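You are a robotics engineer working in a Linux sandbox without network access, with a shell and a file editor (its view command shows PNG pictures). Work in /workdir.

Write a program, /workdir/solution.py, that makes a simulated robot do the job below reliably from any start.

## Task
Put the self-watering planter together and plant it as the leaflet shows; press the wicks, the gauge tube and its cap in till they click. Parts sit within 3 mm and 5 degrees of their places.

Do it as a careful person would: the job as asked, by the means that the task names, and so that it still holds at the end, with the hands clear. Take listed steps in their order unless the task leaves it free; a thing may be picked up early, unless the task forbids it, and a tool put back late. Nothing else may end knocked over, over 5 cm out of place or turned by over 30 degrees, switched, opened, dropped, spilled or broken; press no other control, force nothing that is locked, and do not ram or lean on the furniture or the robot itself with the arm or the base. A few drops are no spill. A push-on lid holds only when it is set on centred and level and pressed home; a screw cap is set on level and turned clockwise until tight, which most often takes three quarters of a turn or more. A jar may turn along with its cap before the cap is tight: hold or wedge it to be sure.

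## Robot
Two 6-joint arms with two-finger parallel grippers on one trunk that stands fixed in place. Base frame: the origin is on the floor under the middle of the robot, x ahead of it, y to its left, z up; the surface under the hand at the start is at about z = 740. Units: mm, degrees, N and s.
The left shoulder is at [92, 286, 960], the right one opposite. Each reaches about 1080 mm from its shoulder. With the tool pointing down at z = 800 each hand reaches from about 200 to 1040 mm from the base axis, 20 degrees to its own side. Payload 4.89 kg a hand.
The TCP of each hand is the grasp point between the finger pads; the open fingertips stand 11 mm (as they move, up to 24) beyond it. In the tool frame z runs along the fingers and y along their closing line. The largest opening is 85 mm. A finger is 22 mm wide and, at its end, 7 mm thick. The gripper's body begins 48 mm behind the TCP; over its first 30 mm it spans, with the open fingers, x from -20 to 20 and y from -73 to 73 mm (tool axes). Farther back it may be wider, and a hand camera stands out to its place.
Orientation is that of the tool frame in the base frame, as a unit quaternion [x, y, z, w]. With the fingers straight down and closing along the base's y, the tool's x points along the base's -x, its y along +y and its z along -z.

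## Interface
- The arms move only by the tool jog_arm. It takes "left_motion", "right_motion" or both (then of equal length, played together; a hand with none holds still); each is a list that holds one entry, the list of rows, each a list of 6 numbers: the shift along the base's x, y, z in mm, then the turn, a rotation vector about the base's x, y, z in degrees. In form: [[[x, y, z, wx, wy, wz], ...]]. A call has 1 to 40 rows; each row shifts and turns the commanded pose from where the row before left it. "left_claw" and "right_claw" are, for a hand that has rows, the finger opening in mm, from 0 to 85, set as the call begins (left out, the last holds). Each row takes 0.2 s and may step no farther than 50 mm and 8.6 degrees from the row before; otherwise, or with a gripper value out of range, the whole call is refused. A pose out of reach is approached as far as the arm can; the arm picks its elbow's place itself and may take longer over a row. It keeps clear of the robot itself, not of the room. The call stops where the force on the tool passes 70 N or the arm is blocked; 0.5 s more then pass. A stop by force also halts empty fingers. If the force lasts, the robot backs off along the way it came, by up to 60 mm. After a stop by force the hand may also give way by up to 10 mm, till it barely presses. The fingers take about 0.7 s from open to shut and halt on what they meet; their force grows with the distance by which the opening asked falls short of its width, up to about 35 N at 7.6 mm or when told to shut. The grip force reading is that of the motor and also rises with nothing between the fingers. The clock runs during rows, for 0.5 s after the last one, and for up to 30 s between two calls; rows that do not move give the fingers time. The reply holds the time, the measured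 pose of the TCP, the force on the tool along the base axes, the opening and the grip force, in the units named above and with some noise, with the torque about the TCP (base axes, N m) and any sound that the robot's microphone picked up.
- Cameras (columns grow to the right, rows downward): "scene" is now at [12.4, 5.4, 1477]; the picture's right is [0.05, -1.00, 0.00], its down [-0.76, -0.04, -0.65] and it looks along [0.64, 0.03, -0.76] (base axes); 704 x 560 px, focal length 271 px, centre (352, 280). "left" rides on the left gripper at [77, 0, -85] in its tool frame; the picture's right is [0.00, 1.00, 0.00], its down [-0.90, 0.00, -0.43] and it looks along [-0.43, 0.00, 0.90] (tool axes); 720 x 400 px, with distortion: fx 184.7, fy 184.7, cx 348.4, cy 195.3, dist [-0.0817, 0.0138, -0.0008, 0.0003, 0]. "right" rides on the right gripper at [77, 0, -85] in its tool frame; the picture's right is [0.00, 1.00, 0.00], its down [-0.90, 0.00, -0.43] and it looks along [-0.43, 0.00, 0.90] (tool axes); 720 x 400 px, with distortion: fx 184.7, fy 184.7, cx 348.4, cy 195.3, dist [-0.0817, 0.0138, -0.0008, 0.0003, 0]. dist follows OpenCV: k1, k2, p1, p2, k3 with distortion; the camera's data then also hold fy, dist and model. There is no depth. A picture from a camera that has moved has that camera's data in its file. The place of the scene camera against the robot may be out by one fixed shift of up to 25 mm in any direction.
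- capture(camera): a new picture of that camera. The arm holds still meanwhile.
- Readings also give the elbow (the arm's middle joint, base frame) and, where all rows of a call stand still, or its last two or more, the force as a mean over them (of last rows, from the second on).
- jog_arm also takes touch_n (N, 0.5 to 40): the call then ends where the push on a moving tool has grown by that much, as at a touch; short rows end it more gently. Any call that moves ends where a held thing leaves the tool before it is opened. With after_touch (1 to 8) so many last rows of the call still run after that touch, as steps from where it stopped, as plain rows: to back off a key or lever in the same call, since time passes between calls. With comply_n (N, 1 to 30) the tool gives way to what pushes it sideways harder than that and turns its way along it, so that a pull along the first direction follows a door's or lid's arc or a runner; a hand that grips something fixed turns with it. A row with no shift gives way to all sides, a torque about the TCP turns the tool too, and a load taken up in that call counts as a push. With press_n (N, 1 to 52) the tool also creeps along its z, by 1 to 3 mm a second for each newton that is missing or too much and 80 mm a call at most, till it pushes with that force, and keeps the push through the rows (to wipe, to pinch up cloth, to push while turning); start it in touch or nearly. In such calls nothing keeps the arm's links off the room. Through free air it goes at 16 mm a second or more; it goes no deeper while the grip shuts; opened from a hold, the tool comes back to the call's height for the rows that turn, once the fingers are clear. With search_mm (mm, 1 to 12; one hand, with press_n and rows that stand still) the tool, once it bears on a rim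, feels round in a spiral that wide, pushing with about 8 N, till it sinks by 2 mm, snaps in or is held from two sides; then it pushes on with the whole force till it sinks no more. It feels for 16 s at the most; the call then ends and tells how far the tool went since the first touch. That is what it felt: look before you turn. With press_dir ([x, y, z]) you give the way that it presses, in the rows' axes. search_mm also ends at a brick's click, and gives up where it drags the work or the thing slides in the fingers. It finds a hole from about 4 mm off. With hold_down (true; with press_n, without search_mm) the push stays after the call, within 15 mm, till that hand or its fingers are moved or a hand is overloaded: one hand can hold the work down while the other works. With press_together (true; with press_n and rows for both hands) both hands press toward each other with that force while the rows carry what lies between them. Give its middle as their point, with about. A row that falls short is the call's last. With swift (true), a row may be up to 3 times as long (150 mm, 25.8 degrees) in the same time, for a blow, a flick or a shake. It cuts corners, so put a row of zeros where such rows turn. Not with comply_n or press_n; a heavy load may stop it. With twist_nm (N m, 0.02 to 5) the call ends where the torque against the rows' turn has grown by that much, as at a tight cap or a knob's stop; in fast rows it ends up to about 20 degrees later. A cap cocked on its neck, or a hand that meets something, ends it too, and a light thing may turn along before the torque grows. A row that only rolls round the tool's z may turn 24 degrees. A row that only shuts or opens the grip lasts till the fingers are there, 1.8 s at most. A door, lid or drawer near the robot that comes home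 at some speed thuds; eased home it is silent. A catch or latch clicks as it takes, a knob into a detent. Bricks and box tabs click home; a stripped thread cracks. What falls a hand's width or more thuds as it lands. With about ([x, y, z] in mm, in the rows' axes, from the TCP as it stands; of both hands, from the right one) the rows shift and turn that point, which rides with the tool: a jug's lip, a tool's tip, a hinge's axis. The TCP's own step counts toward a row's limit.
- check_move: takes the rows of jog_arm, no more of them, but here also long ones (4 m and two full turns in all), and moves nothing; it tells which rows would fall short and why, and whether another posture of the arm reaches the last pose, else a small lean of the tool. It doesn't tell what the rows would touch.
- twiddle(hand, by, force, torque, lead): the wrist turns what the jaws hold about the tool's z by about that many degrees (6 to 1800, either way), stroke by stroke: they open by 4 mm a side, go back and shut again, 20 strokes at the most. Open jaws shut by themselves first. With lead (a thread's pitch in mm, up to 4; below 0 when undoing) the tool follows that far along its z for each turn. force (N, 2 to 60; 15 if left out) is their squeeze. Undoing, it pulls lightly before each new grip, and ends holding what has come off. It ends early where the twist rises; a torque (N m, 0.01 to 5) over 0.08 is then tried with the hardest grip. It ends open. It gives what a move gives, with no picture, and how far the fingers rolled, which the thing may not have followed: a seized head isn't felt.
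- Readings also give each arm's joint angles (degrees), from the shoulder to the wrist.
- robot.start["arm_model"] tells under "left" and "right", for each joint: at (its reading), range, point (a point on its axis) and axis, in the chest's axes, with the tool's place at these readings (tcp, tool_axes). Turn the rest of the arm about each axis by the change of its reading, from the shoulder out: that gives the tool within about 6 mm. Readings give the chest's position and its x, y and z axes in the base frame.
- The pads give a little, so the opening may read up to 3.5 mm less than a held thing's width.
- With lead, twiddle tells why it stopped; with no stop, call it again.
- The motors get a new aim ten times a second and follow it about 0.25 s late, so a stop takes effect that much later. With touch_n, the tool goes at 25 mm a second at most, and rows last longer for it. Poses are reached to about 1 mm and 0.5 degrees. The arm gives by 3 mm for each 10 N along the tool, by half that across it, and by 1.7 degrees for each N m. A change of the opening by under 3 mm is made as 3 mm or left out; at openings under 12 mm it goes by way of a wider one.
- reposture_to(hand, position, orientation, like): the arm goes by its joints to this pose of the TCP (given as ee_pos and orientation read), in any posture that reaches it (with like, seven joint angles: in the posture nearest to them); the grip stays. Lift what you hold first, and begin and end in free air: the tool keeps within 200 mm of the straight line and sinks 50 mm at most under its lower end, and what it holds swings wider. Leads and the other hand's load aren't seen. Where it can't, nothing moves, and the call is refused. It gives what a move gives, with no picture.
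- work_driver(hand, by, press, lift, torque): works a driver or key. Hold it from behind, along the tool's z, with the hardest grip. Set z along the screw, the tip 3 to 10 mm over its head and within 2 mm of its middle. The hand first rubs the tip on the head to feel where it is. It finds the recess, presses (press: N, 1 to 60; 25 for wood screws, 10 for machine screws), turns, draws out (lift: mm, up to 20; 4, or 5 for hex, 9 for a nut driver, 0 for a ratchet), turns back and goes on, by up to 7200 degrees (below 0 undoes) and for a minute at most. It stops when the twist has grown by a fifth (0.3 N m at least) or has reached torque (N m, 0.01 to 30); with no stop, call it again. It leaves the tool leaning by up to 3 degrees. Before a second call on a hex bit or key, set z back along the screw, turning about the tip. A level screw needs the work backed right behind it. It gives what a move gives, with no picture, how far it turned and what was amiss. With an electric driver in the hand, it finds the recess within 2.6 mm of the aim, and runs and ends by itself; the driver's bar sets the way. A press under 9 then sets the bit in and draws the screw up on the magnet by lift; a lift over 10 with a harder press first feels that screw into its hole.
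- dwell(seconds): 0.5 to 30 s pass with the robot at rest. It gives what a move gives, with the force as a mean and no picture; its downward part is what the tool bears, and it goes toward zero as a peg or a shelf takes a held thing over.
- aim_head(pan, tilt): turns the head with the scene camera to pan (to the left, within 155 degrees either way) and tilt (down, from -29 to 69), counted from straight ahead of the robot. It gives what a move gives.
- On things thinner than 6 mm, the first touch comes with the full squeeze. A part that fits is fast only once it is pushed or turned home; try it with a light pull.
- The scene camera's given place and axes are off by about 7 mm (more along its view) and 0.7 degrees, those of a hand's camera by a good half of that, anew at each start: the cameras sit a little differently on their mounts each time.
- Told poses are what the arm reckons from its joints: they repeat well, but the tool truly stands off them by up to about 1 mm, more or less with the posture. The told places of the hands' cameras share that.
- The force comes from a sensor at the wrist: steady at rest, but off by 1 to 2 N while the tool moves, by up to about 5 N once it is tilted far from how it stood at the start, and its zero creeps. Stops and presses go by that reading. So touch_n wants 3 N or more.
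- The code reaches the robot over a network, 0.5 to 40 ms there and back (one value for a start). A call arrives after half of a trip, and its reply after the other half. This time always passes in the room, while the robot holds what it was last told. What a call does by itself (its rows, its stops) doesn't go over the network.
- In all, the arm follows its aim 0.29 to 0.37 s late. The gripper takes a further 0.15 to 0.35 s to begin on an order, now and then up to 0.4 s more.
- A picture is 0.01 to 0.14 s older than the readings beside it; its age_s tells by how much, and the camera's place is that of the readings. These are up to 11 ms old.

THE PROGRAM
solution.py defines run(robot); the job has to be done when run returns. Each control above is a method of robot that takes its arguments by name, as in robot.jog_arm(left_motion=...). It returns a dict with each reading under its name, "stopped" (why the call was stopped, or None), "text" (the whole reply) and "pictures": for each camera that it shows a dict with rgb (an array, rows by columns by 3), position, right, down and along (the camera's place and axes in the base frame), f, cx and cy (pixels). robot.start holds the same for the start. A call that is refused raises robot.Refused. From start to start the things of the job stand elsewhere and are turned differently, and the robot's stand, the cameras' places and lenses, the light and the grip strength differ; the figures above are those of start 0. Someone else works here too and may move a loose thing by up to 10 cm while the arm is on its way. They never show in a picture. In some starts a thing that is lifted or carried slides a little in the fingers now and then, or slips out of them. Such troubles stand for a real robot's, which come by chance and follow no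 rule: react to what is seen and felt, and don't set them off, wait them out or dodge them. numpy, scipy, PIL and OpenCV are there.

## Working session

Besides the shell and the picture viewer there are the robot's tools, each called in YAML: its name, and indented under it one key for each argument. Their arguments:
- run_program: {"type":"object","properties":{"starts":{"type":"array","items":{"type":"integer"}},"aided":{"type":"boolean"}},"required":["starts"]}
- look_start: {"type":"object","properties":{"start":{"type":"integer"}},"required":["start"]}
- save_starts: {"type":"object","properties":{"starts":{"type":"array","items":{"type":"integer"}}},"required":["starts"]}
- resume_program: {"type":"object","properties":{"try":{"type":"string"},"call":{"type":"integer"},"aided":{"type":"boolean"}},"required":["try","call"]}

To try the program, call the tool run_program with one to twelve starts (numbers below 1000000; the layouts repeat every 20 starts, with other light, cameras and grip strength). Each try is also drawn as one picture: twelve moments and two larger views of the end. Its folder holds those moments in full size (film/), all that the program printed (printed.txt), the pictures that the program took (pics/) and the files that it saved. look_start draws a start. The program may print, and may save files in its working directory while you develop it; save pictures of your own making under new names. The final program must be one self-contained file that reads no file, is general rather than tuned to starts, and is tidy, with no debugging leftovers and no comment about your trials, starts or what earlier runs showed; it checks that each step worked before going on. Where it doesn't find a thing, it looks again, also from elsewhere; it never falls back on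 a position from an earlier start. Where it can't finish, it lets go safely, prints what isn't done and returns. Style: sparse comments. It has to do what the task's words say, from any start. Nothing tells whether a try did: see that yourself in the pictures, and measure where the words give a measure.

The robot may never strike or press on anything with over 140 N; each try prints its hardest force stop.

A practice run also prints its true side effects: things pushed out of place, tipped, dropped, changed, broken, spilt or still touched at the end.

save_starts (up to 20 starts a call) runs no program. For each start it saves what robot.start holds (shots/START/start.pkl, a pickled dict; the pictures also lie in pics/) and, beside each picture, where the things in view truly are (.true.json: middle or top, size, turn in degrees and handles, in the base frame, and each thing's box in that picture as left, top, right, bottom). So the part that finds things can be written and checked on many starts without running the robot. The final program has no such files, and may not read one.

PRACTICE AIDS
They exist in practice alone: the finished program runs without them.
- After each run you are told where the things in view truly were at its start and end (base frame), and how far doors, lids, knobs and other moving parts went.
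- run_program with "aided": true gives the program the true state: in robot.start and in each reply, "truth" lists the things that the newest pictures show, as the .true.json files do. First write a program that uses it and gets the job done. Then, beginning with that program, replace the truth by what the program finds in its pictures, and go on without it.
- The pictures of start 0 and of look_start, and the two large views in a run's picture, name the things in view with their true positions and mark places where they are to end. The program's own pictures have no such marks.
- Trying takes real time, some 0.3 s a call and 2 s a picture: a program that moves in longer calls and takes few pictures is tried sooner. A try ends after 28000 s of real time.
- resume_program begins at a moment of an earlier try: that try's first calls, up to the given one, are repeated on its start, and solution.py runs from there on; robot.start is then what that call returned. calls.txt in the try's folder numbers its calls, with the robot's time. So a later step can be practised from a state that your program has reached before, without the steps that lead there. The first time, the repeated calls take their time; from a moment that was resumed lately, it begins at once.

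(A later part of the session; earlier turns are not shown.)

```bash
cd /workdir && wc -l src/*.py && cat src/a_head.py src/b_view.py src/c_fit.py
```

```text
  101 src/a_head.py
  133 src/b_view.py
  152 src/c_fit.py
  252 src/d_kinds.py
  151 src/e_scene.py
  131 src/f_arm.py
  132 src/g_plan.py
  257 src/h_worker.py
  125 src/i_job.py
 1434 total
"""Assembles and plants the self-watering planter in the order of its leaflet.

Each hand camera is calibrated on its own gripper's outline. Things are found by
matching their known shapes against several pictures, and measured again from close
by before each grasp. Units: mm, degrees, N.
"""
from contextlib import suppress
from functools import lru_cache

import cv2
import numpy as np
from scipy.optimize import linear_sum_assignment
from scipy.spatial.transform import Rotation as Rot

TABLE = 740.0
UP = np.array([0.0, 0.0, 1.0])
DOWN = Rot.from_quat([0, 1, 0, 0])
STILL = [0.0] * 6


class Trouble(Exception):
    """A step did not work."""


def unit(v):
    v = np.asarray(v, float)
    return v / (np.linalg.norm(v, axis=-1, keepdims=True) + 1e-12)


def wrap(angle):
    return (angle + 180) % 360 - 180


def spin(rotvec):
    return Rot.from_rotvec(np.asarray(rotvec, float), degrees=True).as_matrix()


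def swing(a, b):
    """The smallest turn, as a rotation vector, that takes direction a to b."""
    axis = np.cross(a, b)
    return unit(axis) * np.degrees(np.arctan2(np.linalg.norm(axis), np.dot(a, b)))


def heading(angle):
    return np.array([np.cos(np.radians(angle)), np.sin(np.radians(angle)), 0.0])


class Pose:
    def __init__(self, p=(0, 0, 0), R=np.eye(3)):
        self.p = np.array(p, float)
        self.R = np.array(R, float)

    def __call__(self, points):
        return np.asarray(points, float) @ self.R.T + self.p

    def __mul__(self, other):
        return Pose(self(other.p), self.R @ other.R)

    def inv(self):
        return Pose(-self.R.T @ self.p, self.R.T)

    def moved(self, shift):
        return Pose(self.p + shift, self.R)

    def raised(self, dz):
        return self.moved(UP * dz)

    def turned(self, rotvec):
        return Pose(self.p, spin(rotvec) @ self.R)

    def at_height(self, z):
        return self.raised(z - self.p[2])

    @property
    def z(self):
        return self.R[:, 2]

    @property
    def yaw(self):
        return np.degrees(np.arctan2(self.R[1, 0], self.R[0, 0]))

    @property
    def tilt(self):
        return np.degrees(np.arccos(np.clip(self.R[2, 2], -1, 1)))


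def flat(x, y, yaw=0.0, z=TABLE):
    return Pose([x, y, z], spin([0, 0, yaw]))


def tool_pose(p, yaw=0.0, lean=(0, 0, 0)):
    """Fingers down, the camera looking toward yaw; lean is a turn added to that."""
    return Pose(p, spin(lean) @ spin([0, 0, yaw]) @ DOWN.as_matrix())


def apart(a, b):
    return np.linalg.norm(a.p[:2] - b.p[:2])


def turn_between(a, b):
    return Rot.from_matrix(b.R @ a.R.T).as_rotvec(degrees=True)


# ---------------------------------------------------------------- the gripper

LENS = Pose([77, 0, -85], np.array([[0, 1, 0], [-0.9025, 0, -0.4306], [-0.4306, 0, 0.9025]]).T)


def tip_reach(gap):
    """How far the fingertips stand beyond the TCP."""
    return np.sqrt(57.15 ** 2 - (gap / 2 - 5.4) ** 2) - 32.9


def box(x, y, z):
    return np.array([[a, b, c] for a in x for b in y for c in z], float)


def gripper_parts(gap):
    """Convex pieces of the gripper in the tool frame, the two pads first."""
    g, tip = gap / 2, tip_reach(gap)
    crank = (62.0 - 7 * (1 - gap / 85) ** 2, -63.5 - 23.7 * gap / 85)

    def link(a, b, half, width):
        n = unit([b[1] - a[1], a[0] - b[0]]) * half
        return np.array([[x, p[0] + s * n[0], p[1] + s * n[1]]
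                         for x in (-width, width) for p in (a, b) for s in (-1, 1)])

    half = [box((-11, 11), (g, g + 7), (tip - 38, tip)),
            box((-7.5, 7.5), (g + 6, g + 13), (tip - 42, tip - 12)),
            box((-15, 15), (g + 1, g + 30), (tip - 56, tip - 41)),
            link((g + 7.3, tip - 46), (12.7, -77), 7.5, 19.5),
            link((g + 24, tip - 50), crank, 7, 14)]
    parts = [p * [1, s, 1] for p in half for s in (1, -1)]
    return parts + [box((-12, 12), (-15, 15), (-70, -48)), box((-20, 20), (-24, 24), (-80, -58))]


# ---------------------------------------------------------------- pictures

class View:
    """A hand camera's picture with the place it was taken from."""

    def __init__(self, picture, lens, gap, white=1.0):
        self.raw = picture["rgb"].astype(np.float32)
        self.white = white
        self.lens = lens
        self.focal = np.array([picture["f"], picture.get("fy", picture["f"])])
        self.centre = np.array([picture["cx"], picture["cy"]]) - 0.5
        self.dist = np.array(picture["dist"], float)
        self.size = np.array(self.raw.shape[1::-1])
        self.gap = gap
        self.free = np.ones(self.raw.shape[:2], np.uint8)
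        self.layers = {}

    def layer(self, mix):
        """A blend of the colour channels, scaled so that the table reads 1.
        With a fourth entry it blends their logarithms, on which shade has no effect."""
        if mix not in self.layers:
            scaled = self.raw / self.white
            self.layers[mix] = ((np.log(scaled + 0.02) if mix[3:] else scaled) @ np.array(mix[:3])).astype(np.float32)
        return self.layers[mix]

    def plain(self, points):
        """Undistorted picture coordinates, in focal lengths."""
        q = (np.asarray(points, float) - self.lens.p) @ self.lens.R
        return q[..., :2] / np.maximum(q[..., 2:], 1.0)

    def project(self, points):
        n = np.clip(self.plain(points), -4, 4)
        x, y = n[..., 0], n[..., 1]
        k1, k2, p1, p2, k3 = self.dist
        r = x * x + y * y
        g = 1 + r * (k1 + r * (k2 + r * k3))
        d = np.stack([x * g + 2 * p1 * x * y + p2 * (r + 2 * x * x),
                      y * g + p1 * (r + 2 * y * y) + 2 * p2 * x * y], -1)
        return d * self.focal + self.centre

    def rays(self, pixels):
        pixels = np.asarray(pixels, float)
        n = ((pixels - self.centre) / self.focal).reshape(-1, 1, 2)
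        n = cv2.undistortPointsIter(n, np.eye(3), self.dist, None, None, (3, 30, 1e-6))
        n = n.reshape(pixels.shape)
        return np.concatenate([n, np.ones_like(n[..., :1])], -1) @ self.lens.R.T

    def on_level(self, pixels, z):
        rays = self.rays(pixels)
        return self.lens.p + rays * (z - self.lens.p[2]) / np.minimum(rays[..., 2:], -1e-3)

    def paint(self, mask, cloud, value=1):
        hull = cv2.convexHull(np.clip(self.project(cloud), -2000, 2000).round().astype(np.int32))
        cv2.fillConvexPoly(mask, hull, value)

    def hide(self, *clouds):
        mask = np.zeros_like(self.free)
        for cloud in clouds:
            self.paint(mask, cloud)
        self.free &= 1 - cv2.dilate(mask, np.ones((5, 5), np.uint8))

    def hide_gripper(self, tool):
        self.hide(*map(tool, gripper_parts(self.gap)))
        self.free[323:] = 0

    def sample(self, image, pixels, nearest=False):
        pixels = np.asarray(pixels, np.float32)
        count = pixels.size // 2
        rows = np.resize(pixels, (count // 1000 + 1, min(count + 1, 1000), 2))
        out = cv2.remap(image, rows, None, cv2.INTER_NEAREST if nearest else cv2.INTER_LINEAR)
        return out.reshape((-1,) + image.shape[2:])[:count].reshape(pixels.shape[:-1] + image.shape[2:])

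    def sees(self, pixels):
        return self.sample(self.free, pixels, True) > 0

    def edges(self, image, pixels, normals, reach, contrast):
        """Offsets along the normals to where the image falls most steeply, with weights."""
        steps = np.arange(-reach - 1.5, reach + 1.51, 0.5)
        profile = self.sample(image, pixels[:, None] + steps[:, None] * normals[:, None])
        profile = cv2.GaussianBlur(profile, (3, 5), 0, borderType=cv2.BORDER_REPLICATE)
        fall = profile[:, :-4] - profile[:, 4:]
        steps = steps[2:-2]
        best = np.argmax((fall * np.exp(-0.5 * (steps / (reach + 0.5)) ** 2))[:, 1:-1], 1) + 1
        a, b, c = (fall[np.arange(len(best)), best + k] for k in (-1, 0, 1))
        offset = steps[best] + 0.25 * np.clip((a - c) / np.minimum(a - 2 * b + c, -1e-6), -2, 2)
        weight = np.clip(b / contrast, 0, 1) ** 2 * (b >= np.maximum(a, c) - 0.02 * contrast)
        return offset, weight


def solve_step(jacobian, offset, weight, scale, stiffness=0.0, pull=0.0):
    """A robust least-squares step; stiffness ties it to pull."""
    step = np.zeros(jacobian.shape[1])
    tie = np.diag(np.broadcast_to(stiffness, step.shape) + 1e-6)
    for widen in (4, 2, 1.4, 1, 1):
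        w = weight / (1 + ((offset - jacobian @ step) / (scale * widen)) ** 2) ** 2
        step = np.linalg.solve((jacobian.T * w) @ jacobian + tie,
                               (jacobian.T * w) @ offset + tie @ np.broadcast_to(pull, step.shape))
    return step


# ---------------------------------------------------------------- matching outlines

def ring(radius, z=0.0, x=0.0, y=0.0, count=32):
    return np.array([heading(a) * radius + [x, y, z] for a in np.arange(count) * 360 / count])


def oblong(length, width, z=0.0, x=0.0, y=0.0):
    return np.array([[-1, -1, 0], [1, -1, 0], [1, 1, 0], [-1, 1, 0]]) * [length / 2, width / 2, 0] + [x, y, z]


def turned_solid(*profile, x=0.0, y=0.0):
    return np.vstack([ring(radius, z, x, y) for radius, z in profile])


def trace(starts, ends, spacing):
    """Points spread along straight pieces, and their directions."""
    counts = np.maximum(np.linalg.norm(ends - starts, axis=1) / spacing, 1).astype(int)
    piece = np.repeat(np.arange(len(counts)), counts)
    share = np.concatenate([(np.arange(n) + 0.5) / n for n in counts])
    span = (ends - starts)[piece]
    return starts[piece] + span * share[:, None], unit(span)


class Lines:
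    """Edges of a thing; seen along each, the mix is higher on the left."""

    def __init__(self, starts, ends, mix, contrast, spacing=4.0):
        self.points, self.along = trace(np.array(starts, float), np.array(ends, float), spacing)
        self.mix, self.contrast = mix, contrast

    def outline(self, view, pose):
        return self.points, self.along


class Face(Lines):
    """The border of a level face. Where its side wall faces the camera, the wall's foot stands in;
    only=True keeps just those stretches, only=False just the others."""

    def __init__(self, corners, mix, contrast, depth=0.0, only=None, spacing=4.0):
        super().__init__(corners, np.roll(corners, -1, 0), mix, contrast, spacing)
        self.depth, self.only = depth, only

    def outline(self, view, pose):
        eye = pose.inv()(view.lens.p)
        facing = np.sum(np.cross(self.along, UP) * (eye - self.points), 1) > 0
        points = self.points - np.outer(facing * self.depth, UP)
        keep = slice(None) if self.only is None else facing == self.only
        return points[keep], self.along[keep]


class Solid:
    """The silhouette of a convex body, between two heights."""

    def __init__(self, cloud, mix, contrast, span=(-1e3, 1e3), spacing=2.0):
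        self.cloud, self.mix, self.contrast, self.span, self.spacing = cloud, mix, contrast, span, spacing

    def outline(self, view, pose):
        flat_view = view.plain(pose(self.cloud)).astype(np.float32)
        hull = self.cloud[cv2.convexHull(flat_view, clockwise=True, returnPoints=False)[:, 0]]
        points, along = trace(hull, np.roll(hull, -1, 0), self.spacing)
        keep = (points[:, 2] >= self.span[0]) & (points[:, 2] <= self.span[1])
        return points[keep], along[keep]


class Placed:
    """Edges given in another frame, which stands at place."""

    def __init__(self, part, place):
        self.part, self.place, self.mix, self.contrast = part, place, part.mix, part.contrast

    def outline(self, view, pose):
        points, along = self.part.outline(view, pose * self.place)
        return self.place(points), along @ self.place.R.T


def measure(parts, pose, view, reach):
    """Offsets of a thing's edges in a picture, their weights, and how a move changes them."""
    rows = [np.zeros((0, 8))]
    for part in parts:
        points, along = part.outline(view, pose)
        world = pose(points)
        pixels = view.project(world)
        keep = view.sees(pixels) & (np.linalg.norm(view.plain(world), axis=1) < 2.0)
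        if keep.any():
            world, pixels = world[keep], pixels[keep]
            slope = np.stack([view.project(world + 0.1 * axis) - pixels for axis in np.eye(3)], 2) * 10
            tangent = unit(np.einsum("nij,nj->ni", slope, along[keep] @ pose.R.T))
            normal = np.c_[-tangent[:, 1], tangent[:, 0]]
            offset, weight = view.edges(view.layer(part.mix), pixels, normal, reach, part.contrast)
            gain = np.einsum("nij,ni->nj", slope, normal)
            rows.append(np.c_[offset, weight, gain, np.radians(np.cross(world - pose.p, gain))])
    return np.vstack(rows)


LEVEL = (1e-3, 1e-3, 1e6, 1e8, 1e8, 1e-2)
ROUND = (1e-3, 1e-3, 1e6, 1e8, 1e8, 1e8)


def fit(parts, start, views, stiffness=LEVEL, reaches=(6, 4, 2.5, 2)):
    """The pose whose outline best matches the views, and the share of it that is borne out.
    stiffness ties the shifts and turns, in the thing's own axes, to the start."""
    pose = start
    for reach in reaches:
        rows = np.vstack([measure(parts, pose, view, reach) for view in views])
        if len(rows) < 8:
            return start, 0.0
        jacobian = np.c_[rows[:, 2:5] @ pose.R, rows[:, 5:] @ pose.R]
        back = np.r_[(start.p - pose.p) @ pose.R, turn_between(pose, start) @ pose.R]
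        step = solve_step(jacobian, rows[:, 0], rows[:, 1], 0.35 * reach, stiffness, back)
        pose = pose * Pose(step[:3], spin(step[3:]))
    return pose, float(np.mean(rows[:, 1] * (abs(rows[:, 0] - jacobian @ step) < 1.2)))


LIGHT, DARK = (0.33, 0.34, 0.33), (-0.33, -0.34, -0.33)
WARM, GREEN = (1.0, 0.0, -1.0), (0.0, 0.3, -1.0)
ORANGE = (1.0, -0.3, -0.7, "log")

# Silhouette of one half of the open gripper, as straight pieces in the tool frame.
HALF = np.array([
    [13.23, -69.21, -68.73, 13.04, -72.48, -44.41], [-10.67, -61.16, -42.51, -10.77, -58.71, -61.83],
    [18.27, -29.17, -67.39, 18.19, -38.4, -56.56], [17.71, -30.75, -47.6, 18.13, -21.52, -58.41],
    [-9.86, -42.28, 6.13, -9.52, -42.08, -23.34], [6.73, -42.25, 10.02, -6.32, -42.2, 9.87],
    [8.04, -55.27, -22.54, 7.99, -55.24, -1.89], [11.28, -14.08, -48.98, 11.27, -8.85, -48.98],
    [7.91, -65.32, -33.52, 7.94, -60.95, -31.89], [13.54, -70.59, -36.95, 12.69, -68.44, -34.89],
    [9.62, -21.03, -53.35, 9.07, -18.18, -51.19], [10.02, -46.58, 8.81, 10.32, -42.95, 8.69],
    [14.62, -53.83, -34.81, 14.29, -52.96, -31.87]]).reshape(-1, 2, 3)
SILHOUETTE = np.vstack([HALF, HALF[:, ::-1] * [1, -1, 1]])


def find_mount(pictures):
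    """Where a hand camera sits on its tool, from pictures of the open gripper."""
    blend = np.percentile([p["rgb"] for p in pictures], 70, axis=0)
    view = View(dict(pictures[0], rgb=blend), Pose(), 85)
    view.free[394:] = 0
    outline = [Lines(SILHOUETTE[:, 0], SILHOUETTE[:, 1], LIGHT, 20, 1.0)]
    outline[0].points = LENS.inv()(outline[0].points)
    outline[0].along = outline[0].along @ LENS.R
    tries = []
    for first in (12, 20, 30):
        rough, _ = fit(outline, Pose(), [view], (0.5, 0.5, 0.2, 500, 500, 500), (first, first, 12, 8, 5))
        tries.append(fit(outline, rough, [view], (0.002, 0.002, 0.002, 0.3, 0.3, 0.3), (4, 3, 2, 2)))
    error, quality = max(tries, key=lambda t: t[1])
    return LENS * error.inv(), quality


def table_colour(pictures):
    pixels = np.vstack([p["rgb"][:220:4, ::4].reshape(-1, 3) for p in pictures]).astype(np.float32)
    blueness = np.log((pixels[:, 2] + 1) / (pixels[:, 0] + 1))
    lit = pixels[:, 2] > 0.7 * np.median(pixels[:, 2])
    return np.median(pixels[lit & (blueness > np.percentile(blueness[lit], 70) - 0.15)], 0)
```

```bash
cd /workdir && cat src/d_kinds.py src/e_scene.py
```

```text
# ---------------------------------------------------------------- the parts

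(OTHER, BLUE, CREAM, GREY, MOSS, WOOD, CLAY, RED, YELLOW, BLACK, LEAF, PINK, PURPLE) = range(13)
PLANTS = ("green", "pink", "purple", "white")
STATIONS = (-138.0, -64.0, 10.0, 84.0)
GAUGE, ROW, RAIL = 150.0, 12.0, -40.0
WICK_HOLES = [(-50.0, y) for y in (-75.0, -25.0, 25.0, 75.0)]
LABEL_SLOTS = [(x, y) for x in (-40.0, 40.0) for y in (-22.0, 22.0)]


def colours(view):
    """Each pixel's colour class."""
    if "colours" not in view.layers:
        c = np.log(cv2.GaussianBlur(view.raw, (0, 0), 0.7) / view.white + 0.02)
        warm, green = c[..., 0] - c[..., 2], c[..., 1] - (c[..., 0] + c[..., 2]) / 2
        light = np.exp(c.mean(2))
        rules = [(RED, (warm > 0.92) & (green < -0.2) & (light > 0.4)),
                 (YELLOW, (warm > 0.85) & (green > 0.15)),
                 (LEAF, green > 0.3),
                 (PINK, (green < -0.22) & (warm > 0.55)),
                 (PURPLE, green < -0.22),
                 (CLAY, (warm > 0.95) & (light > 0.35)),
                 (WOOD, (warm > 0.6) & (light > 0.35)),
                 (MOSS, (green > 0.1) & (light > 0.25)),
                 (BLUE, (warm < 0.14) & (light > 0.33)),
                 (BLACK, light < 0.5),
                 (CREAM, (warm > 0.26) & (light > 0.85)),
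                 (GREY, light > 0)]
        view.layers["colours"] = np.select([r for _, r in rules], [n for n, _ in rules]).astype(np.uint8)
    return view.layers["colours"]


def patch(length, width, z, x=0.0, y=0.0):
    xs, ys = (np.linspace(-s / 2, s / 2, int(s / 3) + 1) for s in (length, width))
    return box(xs + x, ys + y, [z])


def border(length, width, z, x=0.0, y=0.0):
    corners = oblong(length, width, z, x, y)
    return trace(corners, np.roll(corners, -1, 0), 3)[0]


def slab(length, width, low, high, x=0.0, y=0.0):
    return np.vstack([oblong(length, width, z, x, y) for z in (low, high)])


def rod(radius, low, high, x=0.0, y=0.0):
    """A body for clearance: half sizes, middle, rounding of the upright edges."""
    return np.array([radius, radius, (high - low) / 2]), np.array([x, y, (high + low) / 2]), radius


def brick(length, width, low, high, x=0.0, y=0.0):
    return np.array([length, width, high - low]) / 2, np.array([x, y, (high + low) / 2]), 0.0


class Kind:
    """edges are matched in pictures; marks (colours, points, weight) find it in a plan."""

    def __init__(self, name, edges, bodies, marks=(), yaws=(0,), stiffness=LEVEL, least=0.5):
        self.name, self.edges, self.bodies, self.marks = name, edges, bodies, marks
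        self.yaws, self.stiffness, self.least = yaws, stiffness, least
        self.slope = None
        corners = np.vstack([middle + half * s for half, middle, _ in bodies for s in (-1, 1)])
        self.cloud = np.vstack([
            turned_solid((r, m[2] - h[2]), (r, m[2] + h[2]), x=m[0], y=m[1])[::2] if r
            else m + box(*np.outer(h, (-1, 1))) for h, m, r in bodies])
        self.radius = np.linalg.norm(self.cloud[:, :2], axis=1).max()
        self.height = corners[:, 2].max()


def board(name, length, width, height, x, extra=()):
    woody = (WOOD, CLAY)
    return Kind(name, [Face(oblong(length, width, height, x), WARM, 0.3, only=False), *extra],
                [brick(length, width, 0, height, x)],
                [(woody, patch(length - 8, width - 8, height, x), 1.0),
                 (woody, border(length + 16, width + 16, height, x), -1.0),
                 ((BLUE,), border(length + 30, width + 30, 0, x), 0.4)], range(0, 360, 6), least=0.65)


HOLES = [(26.7, x) for x in STATIONS] + [(12.3, GAUGE)]
RIM = [Face(oblong(382, 116, 75), LIGHT, 0.3)]
SOCKETS = [Face(ring(r, 19, x, ROW, 20), LIGHT, 0.3, only=True)
           for r, x in [(11.6, x) for x in STATIONS] + [(17, GAUGE)]]
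TROUGH = Kind(
    "trough", RIM + [Face(oblong(368.7, 102.7, 74)[::-1], LIGHT, 0.3, only=True)] + SOCKETS,
    [brick(382, 13, 0, 66, 0, s * 51.5) for s in (-1, 1)] + [brick(13, 116, 0, 66, s * 184.5) for s in (-1, 1)]
    + [brick(382, 7, 0, 75, 0, s * 54.5) for s in (-1, 1)] + [brick(7, 116, 0, 75, s * 187.5) for s in (-1, 1)]
    + [brick(382, 116, 0, 19)],
    [((CREAM,), border(374, 108, 75), 1.0), ((CREAM,), border(404, 138, 75), -0.7),
     ((BLUE,), border(420, 154, 0), 0.4)], range(0, 180, 4), least=0.7)

PLATE = np.array([p for p in patch(356, 90, 8) if all(np.hypot(p[0] - x, p[1] - ROW) > r + 3 for r, x in HOLES)])
DECK_HOLES = [Face(ring(r, 8, x, ROW)[::-1], GREEN, 0.2, only=False) for r, x in HOLES]
DECK_SLOTS = [Face(oblong(15, 5, 25, x, RAIL)[::-1], LIGHT, 0.15, spacing=1.6) for x in STATIONS]
DECK = Kind(
    "deck", [Face(oblong(366.3, 100.4, 8), GREEN, 0.2, only=False)] + DECK_HOLES + DECK_SLOTS,
    [brick(366, 100, 0, 8), brick(346, 14, 0, 25, 0, RAIL)],
    [((MOSS,), PLATE, 1.2), ((MOSS,), np.vstack([ring(r * 0.6, 8, x, ROW) for r, x in HOLES]), -0.7),
     ((MOSS,), border(380, 114, 8), -0.5)], range(0, 360, 3), least=0.55)

RACK = board("parts rack", 96, 190, 19.3, -25)
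RACK.marks += [((YELLOW,), ring(7, 33, 0, 60), 0.6)]
LABEL_RACK = board("label rack", 152, 84, 20.5, 0)
LABEL_RACK.marks += [((LEAF, PINK, PURPLE), np.vstack([patch(40, 0, 38, x, y) for x, y in LABEL_SLOTS]), 0.8)]
LABEL_RACK.yaws = range(0, 180, 6)

SHEET = np.array([[0, -210, 5], [150, -210, 265], [150, 210, 265], [0, 210, 5]], float)
LEAFLET = Kind(
    "leaflet", [Lines(SHEET, np.roll(SHEET, -1, 0), (1.0, 0.0, -0.5), 0.3, 8.0)],
    [brick(200, 422, 0, 267, 98)],
    [(shades, patch(0, width, 5 + x * 260 / 150, x + dx, y), weight / 3)
     for x in (4, 50, 100) for shades, width, dx, y, weight in (
         ((CREAM,), 400, 0, 0, 1.5), ((CREAM,), 15, 0, 228, -0.5), ((CREAM,), 15, 0, -228, -0.5))]
    + [((CREAM,), patch(0, 400, 0, -12), -0.7)], range(-30, 31, 5), least=0.75)
LEAFLET.slope = np.array([-0.866, 0.0, 0.5])

BASKET = Kind(
    "basket", [Solid(turned_solid((21.3, 0), (29.3, 33), (29.3, 44)), (0.4, 0.0, -1.0), 0.12, (32, 45))],
    [rod(25, 0, 33), rod(29.5, 33, 44)],
    [((BLACK,), ring(26, 44), 0.6), ((BLACK,), ring(17, 10), 0.5), ((BLACK,), ring(36, 44), -0.4),
     ((LEAF, PINK, PURPLE, MOSS), ring(9, 80), -0.8), ((BLUE,), ring(42, 0), 0.3)], stiffness=ROUND, least=0.68)

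BALL = Solid(turned_solid((17.5, 0), (21.4, 40), (21.4, 52)), (0.0, -0.3, -0.7), 0.2, (-1, 51))
SEEDLING = Kind(
    "seedling", [BALL], [rod(22, 0, 52), rod(23, 52, 86), rod(17, 86, 100)],
    [((BLUE,), ring(11, 12), -0.4), ((BLUE,), ring(11, 80), -0.5), ((BLACK,), ring(14, 35), 0.5),
     ((LEAF, PINK, PURPLE, MOSS), ring(11, 72), 0.7), ((BLUE,), ring(36, 0), 0.3), ((BLUE,), ring(36, 60), 0.3)],
    stiffness=ROUND, least=0.85)

WICK_SHAPE = turned_solid((5, 0), (6, 1.5), (6, 31), (3.4, 38))
LYING = Pose([-19, 0, 6], spin([0, 90, 0]))
WICK = Kind("wick", [Solid(WICK_SHAPE, ORANGE, 0.25, spacing=1.0)], [rod(6, 0, 38)], stiffness=ROUND)
LYING_WICK = Kind(
    "wick", [Solid(LYING(WICK_SHAPE), ORANGE, 0.3, spacing=1.0)], [brick(38, 12, 0, 12)],
    [((CLAY, WOOD), patch(28, 4, 6), 1.0), ((CLAY, WOOD), border(54, 28, 6), -1.0),
     ((BLUE,), border(56, 30, 0), 0.3)], range(0, 180, 15), least=0.55)

TUBE = Kind("gauge tube", [Solid(turned_solid((11.3, 0), (11.3, 114)), LIGHT, 0.12, (-1, 25))], [rod(11.5, 0, 114)],
            stiffness=ROUND)
REDNESS = (1.0, -1.0, 0.0)
FLOAT = Kind("float", [Solid(turned_solid((5.7, 89), (5.7, 105), (3.5, 108)), REDNESS, 0.3, spacing=1.0),
                       Solid(turned_solid((2.3, 35), (2.3, 89)), REDNESS, 0.3, (42, 80))],
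             [rod(7.7, 0, 108)], stiffness=ROUND)
CAP = Kind("cap", [Solid(turned_solid((15.3, 0), (15.3, 14)), (0.0, 0.8, -1.0), 0.4)], [rod(15.3, 0, 14)],
           [((YELLOW,), ring(9, 14), 1.0)], stiffness=ROUND)
LABELS = {colour: Kind("label", [Solid(slab(56, 4, 16, 44), mix, 0.2, (16.5, 45))], [brick(56, 5, 16, 44), brick(14, 4, 0, 16)])
          for colour, mix in zip(PLANTS, ((-0.7, 1.0, -0.3), (0.5, -1.0, 0.5), (0.3, -1.0, 0.7), (0.0, 0.3, 0.7)))}


class Seat:
    """Where a part goes on its base. It is let go at drop above that, which it enters at entry and
    has reached within play. A part that is in place shows the shades at the points of its badge."""

    def __init__(self, base, y, z, entry, play, badge=None, drop=0.0, snaps=False):
        self.base, self.y, self.z, self.entry, self.play = base, y, z, entry, play
        self.badge, self.drop, self.snaps = badge, drop, snaps

    def at(self, x):
        return Pose([x, self.y, self.z + self.drop])


PAINT = {"green": (LEAF, MOSS), "pink": (PINK,), "purple": (PURPLE,), "white": (GREY, CREAM)}
SEATS = {
    WICK: Seat(TROUGH, ROW, 8, 11, 7, ((CLAY, WOOD), ring(2, 36)), snaps=True),
    DECK: Seat(TROUGH, 0, 66, 9, 2.5, ((MOSS,), PLATE)),
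    TUBE: Seat(TROUGH, ROW, 8, 66, 7.5, snaps=True),
    FLOAT: Seat(TROUGH, ROW, 8, 94, 6, ((RED, PINK, CLAY), ring(3, 105)), drop=20),
    CAP: Seat(TROUGH, ROW, 111.3, 11, 6, ((YELLOW,), ring(9, 14)), snaps=True),
    BASKET: Seat(DECK, ROW, -23, 31, 9, ((BLACK,), ring(27, 44))),
    SEEDLING: Seat(DECK, ROW, -18.3, 39, 10, ((LEAF, PINK, PURPLE, GREY, CREAM), ring(6, 90))),
    **{kind: Seat(DECK, RAIL, 11, 9.5, 4.5, (PAINT[colour], patch(44, 0, 39)), drop=4.5)
       for colour, kind in LABELS.items()}}


class Thing:
    def __init__(self, kind, pose, colour="", on=None):
        self.kind, self.pose, self.colour, self.on = kind, pose, colour, on
        self.lost = self.fitted = False

    def __str__(self):
        return f"{self.colour} {self.kind.name}".strip()

    @property
    def root(self):
        return self.on.root if self.on else self

    def distance(self, points):
        """How far each point is from the thing; below 0 inside it."""
        local = self.pose.inv()(points)
        best = np.inf
        for half, middle, rounding in self.kind.bodies:
            q = abs(local - middle) - half
            flat_q = q[..., :2] + rounding
            side = np.linalg.norm(np.maximum(flat_q, 0), axis=-1) + np.minimum(flat_q.max(-1), 0) - rounding
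            outside = np.hypot(np.maximum(side, 0), np.maximum(q[..., 2], 0))
            best = np.minimum(best, outside + np.minimum(np.maximum(side, q[..., 2]), 0))
        return best if self.kind.slope is None else np.maximum(best, local @ self.kind.slope - 5)


def showing(views, points, shades):
    """The share of the points' sightings that have one of the colours."""
    hits = total = 0.0
    for view in views:
        pixels, ray = view.project(points), points - view.lens.p
        weight = view.sees(pixels) * (ray @ view.lens.z > 20) / np.sum(ray * ray, 1) ** 2
        hits += weight @ np.isin(view.sample(colours(view), pixels, True), shades)
        total += weight.sum()
    return hits / total if total else 0.0


class Plan:
    """Colour votes of several views, on level grids over a part of the table."""

    CELL = 3.0

    def __init__(self, views, low=(200, -640), high=(1240, 700)):
        self.views = views
        self.xs, self.ys = (np.arange(a, b, self.CELL) for a, b in zip(low, high))
        self.levels = {}

    def share(self, shades, z):
        if z not in self.levels:
            grid = np.stack(np.meshgrid(self.xs, self.ys, [TABLE + z], indexing="ij"), -1)[:, :, 0]
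            votes = np.zeros((13,) + grid.shape[:2], np.float32)
            votes[OTHER] = 1e-3
            rows, columns = np.indices(grid.shape[:2])
            for view in self.views:
                pixels, ray = view.project(grid), grid - view.lens.p
                weight = np.maximum(-unit(ray)[..., 2], 0) ** 4 * view.sees(pixels)
                weight *= (ray @ view.lens.z > 20) * (abs(view.plain(grid)).max(-1) < 2.5)
                votes[view.sample(colours(view), pixels, True), rows, columns] += weight
            self.levels[z] = (votes / votes.sum(0)).astype(np.float16)
        return self.levels[z][list(shades)].sum(0, dtype=np.float32)

    def search(self, kind, low, high):
        """Likely poses of a kind of thing between two corners, the best first."""
        half = int(max(np.linalg.norm(points[:, :2], axis=1).max() for _, points, _ in kind.marks) / self.CELL) + 2
        maps = [self.share(shades, points[0, 2]) for shades, points, _ in kind.marks]
        scores = np.zeros((len(kind.yaws),) + maps[0].shape, np.float32)
        for score, yaw in zip(scores, kind.yaws):
            for share, (_, points, weight) in zip(maps, kind.marks):
                cells = (flat(0, 0, yaw)(points)[:, :2] / self.CELL).round().astype(int) + half
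                kernel = np.zeros((2 * half + 1,) * 2, np.float32)
                np.add.at(kernel, tuple(cells.T), weight / len(cells))
                score += cv2.filter2D(share, -1, kernel, borderType=cv2.BORDER_CONSTANT)
        best = scores.max(0) * np.outer(*((a > l) & (a < h) for a, l, h in zip((self.xs, self.ys), low, high)))
        while best.max() > kind.least:
            i, j = np.unravel_index(best.argmax(), best.shape)
            cv2.circle(best, (int(j), int(i)), int(max(kind.radius, 16) / self.CELL), 0, -1)
            yield flat(self.xs[i], self.ys[j], kind.yaws[scores[:, i, j].argmax()])


# ---------------------------------------------------------------- what stands where

LEAVES = {"green": ((LEAF,), 85), "pink": ((PINK,), 95), "purple": ((PURPLE,), 80), "white": ((GREY, CREAM), 95)}
WANTED = ((LEAFLET, 1), (TROUGH, 1), (DECK, 1), (RACK, 1), (LABEL_RACK, 1), (SEEDLING, 4), (BASKET, 4))


def near(views, pose, count):
    return sorted(views, key=lambda v: np.linalg.norm(v.lens.p - pose.p))[:count]


def half_turn(pose):
    return pose * flat(0, 0, 180, 0)


def mismatch(parts, pose, views):
    rows = np.vstack([measure(parts, pose, view, 3) for view in views])
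    return np.mean(1 - rows[:, 1] * np.exp(-(rows[:, 0] / 0.8) ** 2)) if len(rows) else 1.0


def refine(kind, guess, views):
    """Fits a thing to the pictures, either way round where a plan can't tell."""
    views = near(views, guess, 12 if kind.radius > 80 else 4)
    guesses = [guess, half_turn(guess)] if kind in (TROUGH, LYING_WICK) else [guess]
    fits = [fit(kind.edges, g, views, kind.stiffness) for g in guesses]
    pose, quality = min(fits, key=lambda f: mismatch(SOCKETS if kind is TROUGH else kind.edges, f[0], views))
    if kind is LABEL_RACK and pose.R[1, 0] > 0:
        pose = half_turn(pose)
    return pose, quality


def taper(pose, view):
    """How much more a lying wick, seen from over its middle, narrows at its +x end than at the other."""
    xs, ys = np.arange(-24, 24.1, 0.25), np.arange(-9, 9.1, 0.25)
    tint = view.sample(view.layer(ORANGE), view.project(pose(box(xs, ys, [6])))).reshape(len(xs), -1)
    table, clay = np.median(tint[:, [0, -1]]), np.median(tint[abs(xs) < 10][:, abs(ys) < 2])
    widths = np.clip((tint - table) / max(clay - table, 0.1) * 5 - 2, 0, 1).sum(1) / 4
    body = widths[np.argmax(widths > 3):len(xs) - np.argmax(widths[::-1] > 3)]
    if not 140 < len(body) < 180:
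        return 0.0
    first, last = (end[28:44].mean() - end[4:20].mean() for end in (body, body[::-1]))
    return last - first


def foliage(views, pose, colour):
    shades, z = LEAVES[colour]
    return showing(views, pose(np.vstack([ring(r, z, count=12) for r in (4, 9)])), shades)


class Scene:
    def __init__(self):
        self.things = []
        self.low, self.high = np.array([200.0, -560.0]), np.array([1100.0, 660.0])

    def all(self, *kinds):
        return [t for t in self.things if t.kind in kinds]

    def one(self, kind):
        return self.all(kind)[0]

    def add(self, kind, pose, colour="", on=None):
        self.things.append(Thing(kind, pose, colour, on))

    def shift(self, thing, pose):
        """Gives a thing a new pose; what rests on it goes along."""
        for other in self.things:
            if other.on is thing:
                self.shift(other, pose * thing.pose.inv() * other.pose)
        thing.pose = pose

    def find_table(self, views):
        plan = Plan(views)
        blue = plan.share((BLUE,), 0) > 0.5
        for i, axis in enumerate((plan.xs, plan.ys)):
            across = blue.sum(1 - i) * Plan.CELL
            runs = np.split(np.arange(len(axis)), np.flatnonzero(across < 30))
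            wide = [axis[k] for k in max(runs, key=len) if across[k] > 250]
            if len(wide) > 100:
                self.low[i], self.high[i] = wide[0], wide[-1]

    def sightings(self, kind, plan, skip=()):
        """Poses of things of a kind that stand free on the table and are not known yet."""
        for guess in plan.search(kind, self.low, self.high):
            if all(t.distance(guess.p + UP * 5) > 5 for t in self.things if t not in skip):
                pose, quality = refine(kind, guess, plan.views)
                if quality > 0.28 and apart(pose, guess) < 15:
                    yield pose

    def read(self, views):
        """Finds every part anew; returns the names of those that are missing."""
        self.things = []
        self.find_table(views)
        plan = Plan(views, self.low - 120, self.high + 120)
        for kind, count in WANTED:
            for _, pose in zip(range(count), self.sightings(kind, plan)):
                self.add(kind, pose)
        missing = [kind.name for kind, count in WANTED if len(self.all(kind)) < count]
        if missing:
            return missing
        self.read_racks(views)
        for _, pose in zip(range(4 - len(self.all(WICK))), self.sightings(LYING_WICK, plan)):
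            self.add(LYING_WICK, pose)
        seedlings = self.all(SEEDLING)
        scores = [[foliage(views, s.pose, c) for c in PLANTS] for s in seedlings]
        for seedling, index in zip(seedlings, linear_sum_assignment(scores, maximize=True)[1]):
            seedling.colour = PLANTS[index]
        return ["wick"] * (4 - len(self.all(WICK, LYING_WICK)))

    def read_racks(self, views):
        rack, stand = self.one(RACK), self.one(LABEL_RACK)
        for kind, place in ((TUBE, (0, -60, 5)), (FLOAT, (0, 0, 5)), (CAP, (0, 60, 19.3))):
            self.add(kind, rack.pose * Pose(place), on=rack)
        for x, y in WICK_HOLES:
            clay = showing(views, rack.pose(ring(2, 37, x, y, 8)), (CLAY,))
            if clay - showing(views, rack.pose(ring(3, 19, x, y, 8)), (BLACK,)) > 0.15:
                self.add(WICK, rack.pose * Pose([x, y, 5]), on=rack)
        places = [stand.pose * Pose([x, y, 7]) for x, y in LABEL_SLOTS]
        scores = [[showing(views, p(patch(44, 0, 39)), PAINT[c]) for c in PLANTS] for p in places]
        for place, index in zip(places, linear_sum_assignment(scores, maximize=True)[1]):
            self.add(LABELS[PLANTS[index]], place, PLANTS[index], stand)

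    def presence(self, thing, view):
        """How well a picture bears a thing out; 1 if it isn't in plain view."""
        corners = thing.pose(thing.kind.cloud[::len(thing.kind.cloud) // 17 + 1])
        offset = view.lens.p - corners
        distance = np.linalg.norm(offset, axis=1).min()
        if distance > 230 + 2.5 * min(thing.kind.radius, 60) or np.mean(view.sees(view.project(corners))) < 0.7:
            return 1.0
        if np.median(np.linalg.norm(view.plain(corners), axis=1)) > 1.5:
            return 1.0
        rays = corners + np.linspace(0.05, 0.8, 16)[:, None, None] * offset
        if any(np.mean(t.distance(rays).min(0) < 2) > 0.2 for t in self.things if t.root is not thing):
            return 1.0
        rows = measure(thing.kind.edges, thing.pose, view, 3.5)
        return rows[:, 1].mean() if len(rows) > 20 else 1.0

    def clearance(self, balls, skip=(), enough=40.0):
        """The least distance from balls (x, y, z, radius) to the things and the walls."""
        points, radii = balls[:, :3], balls[:, 3]
        best = min(enough, (self.high[0] + 35 - points[:, 0] - radii).min(),
                   (points[:, 1] - radii - self.low[1] + 35).min(), (points[:, 2] - radii - TABLE).min() * 20)
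        for thing in self.things:
            if thing not in skip and not thing.lost:
                offset = points - thing.pose.p
                size = np.hypot(thing.kind.radius, thing.kind.height)
                close = (offset[:, 2] - radii < best + (thing.kind.height if thing.pose.R[2, 2] > 0.999 else size))
                close &= np.hypot(offset[:, 0], offset[:, 1]) - radii < size + best
                if close.any():
                    best = min(best, (thing.distance(points[close]) - radii[close]).min())
        return best
```

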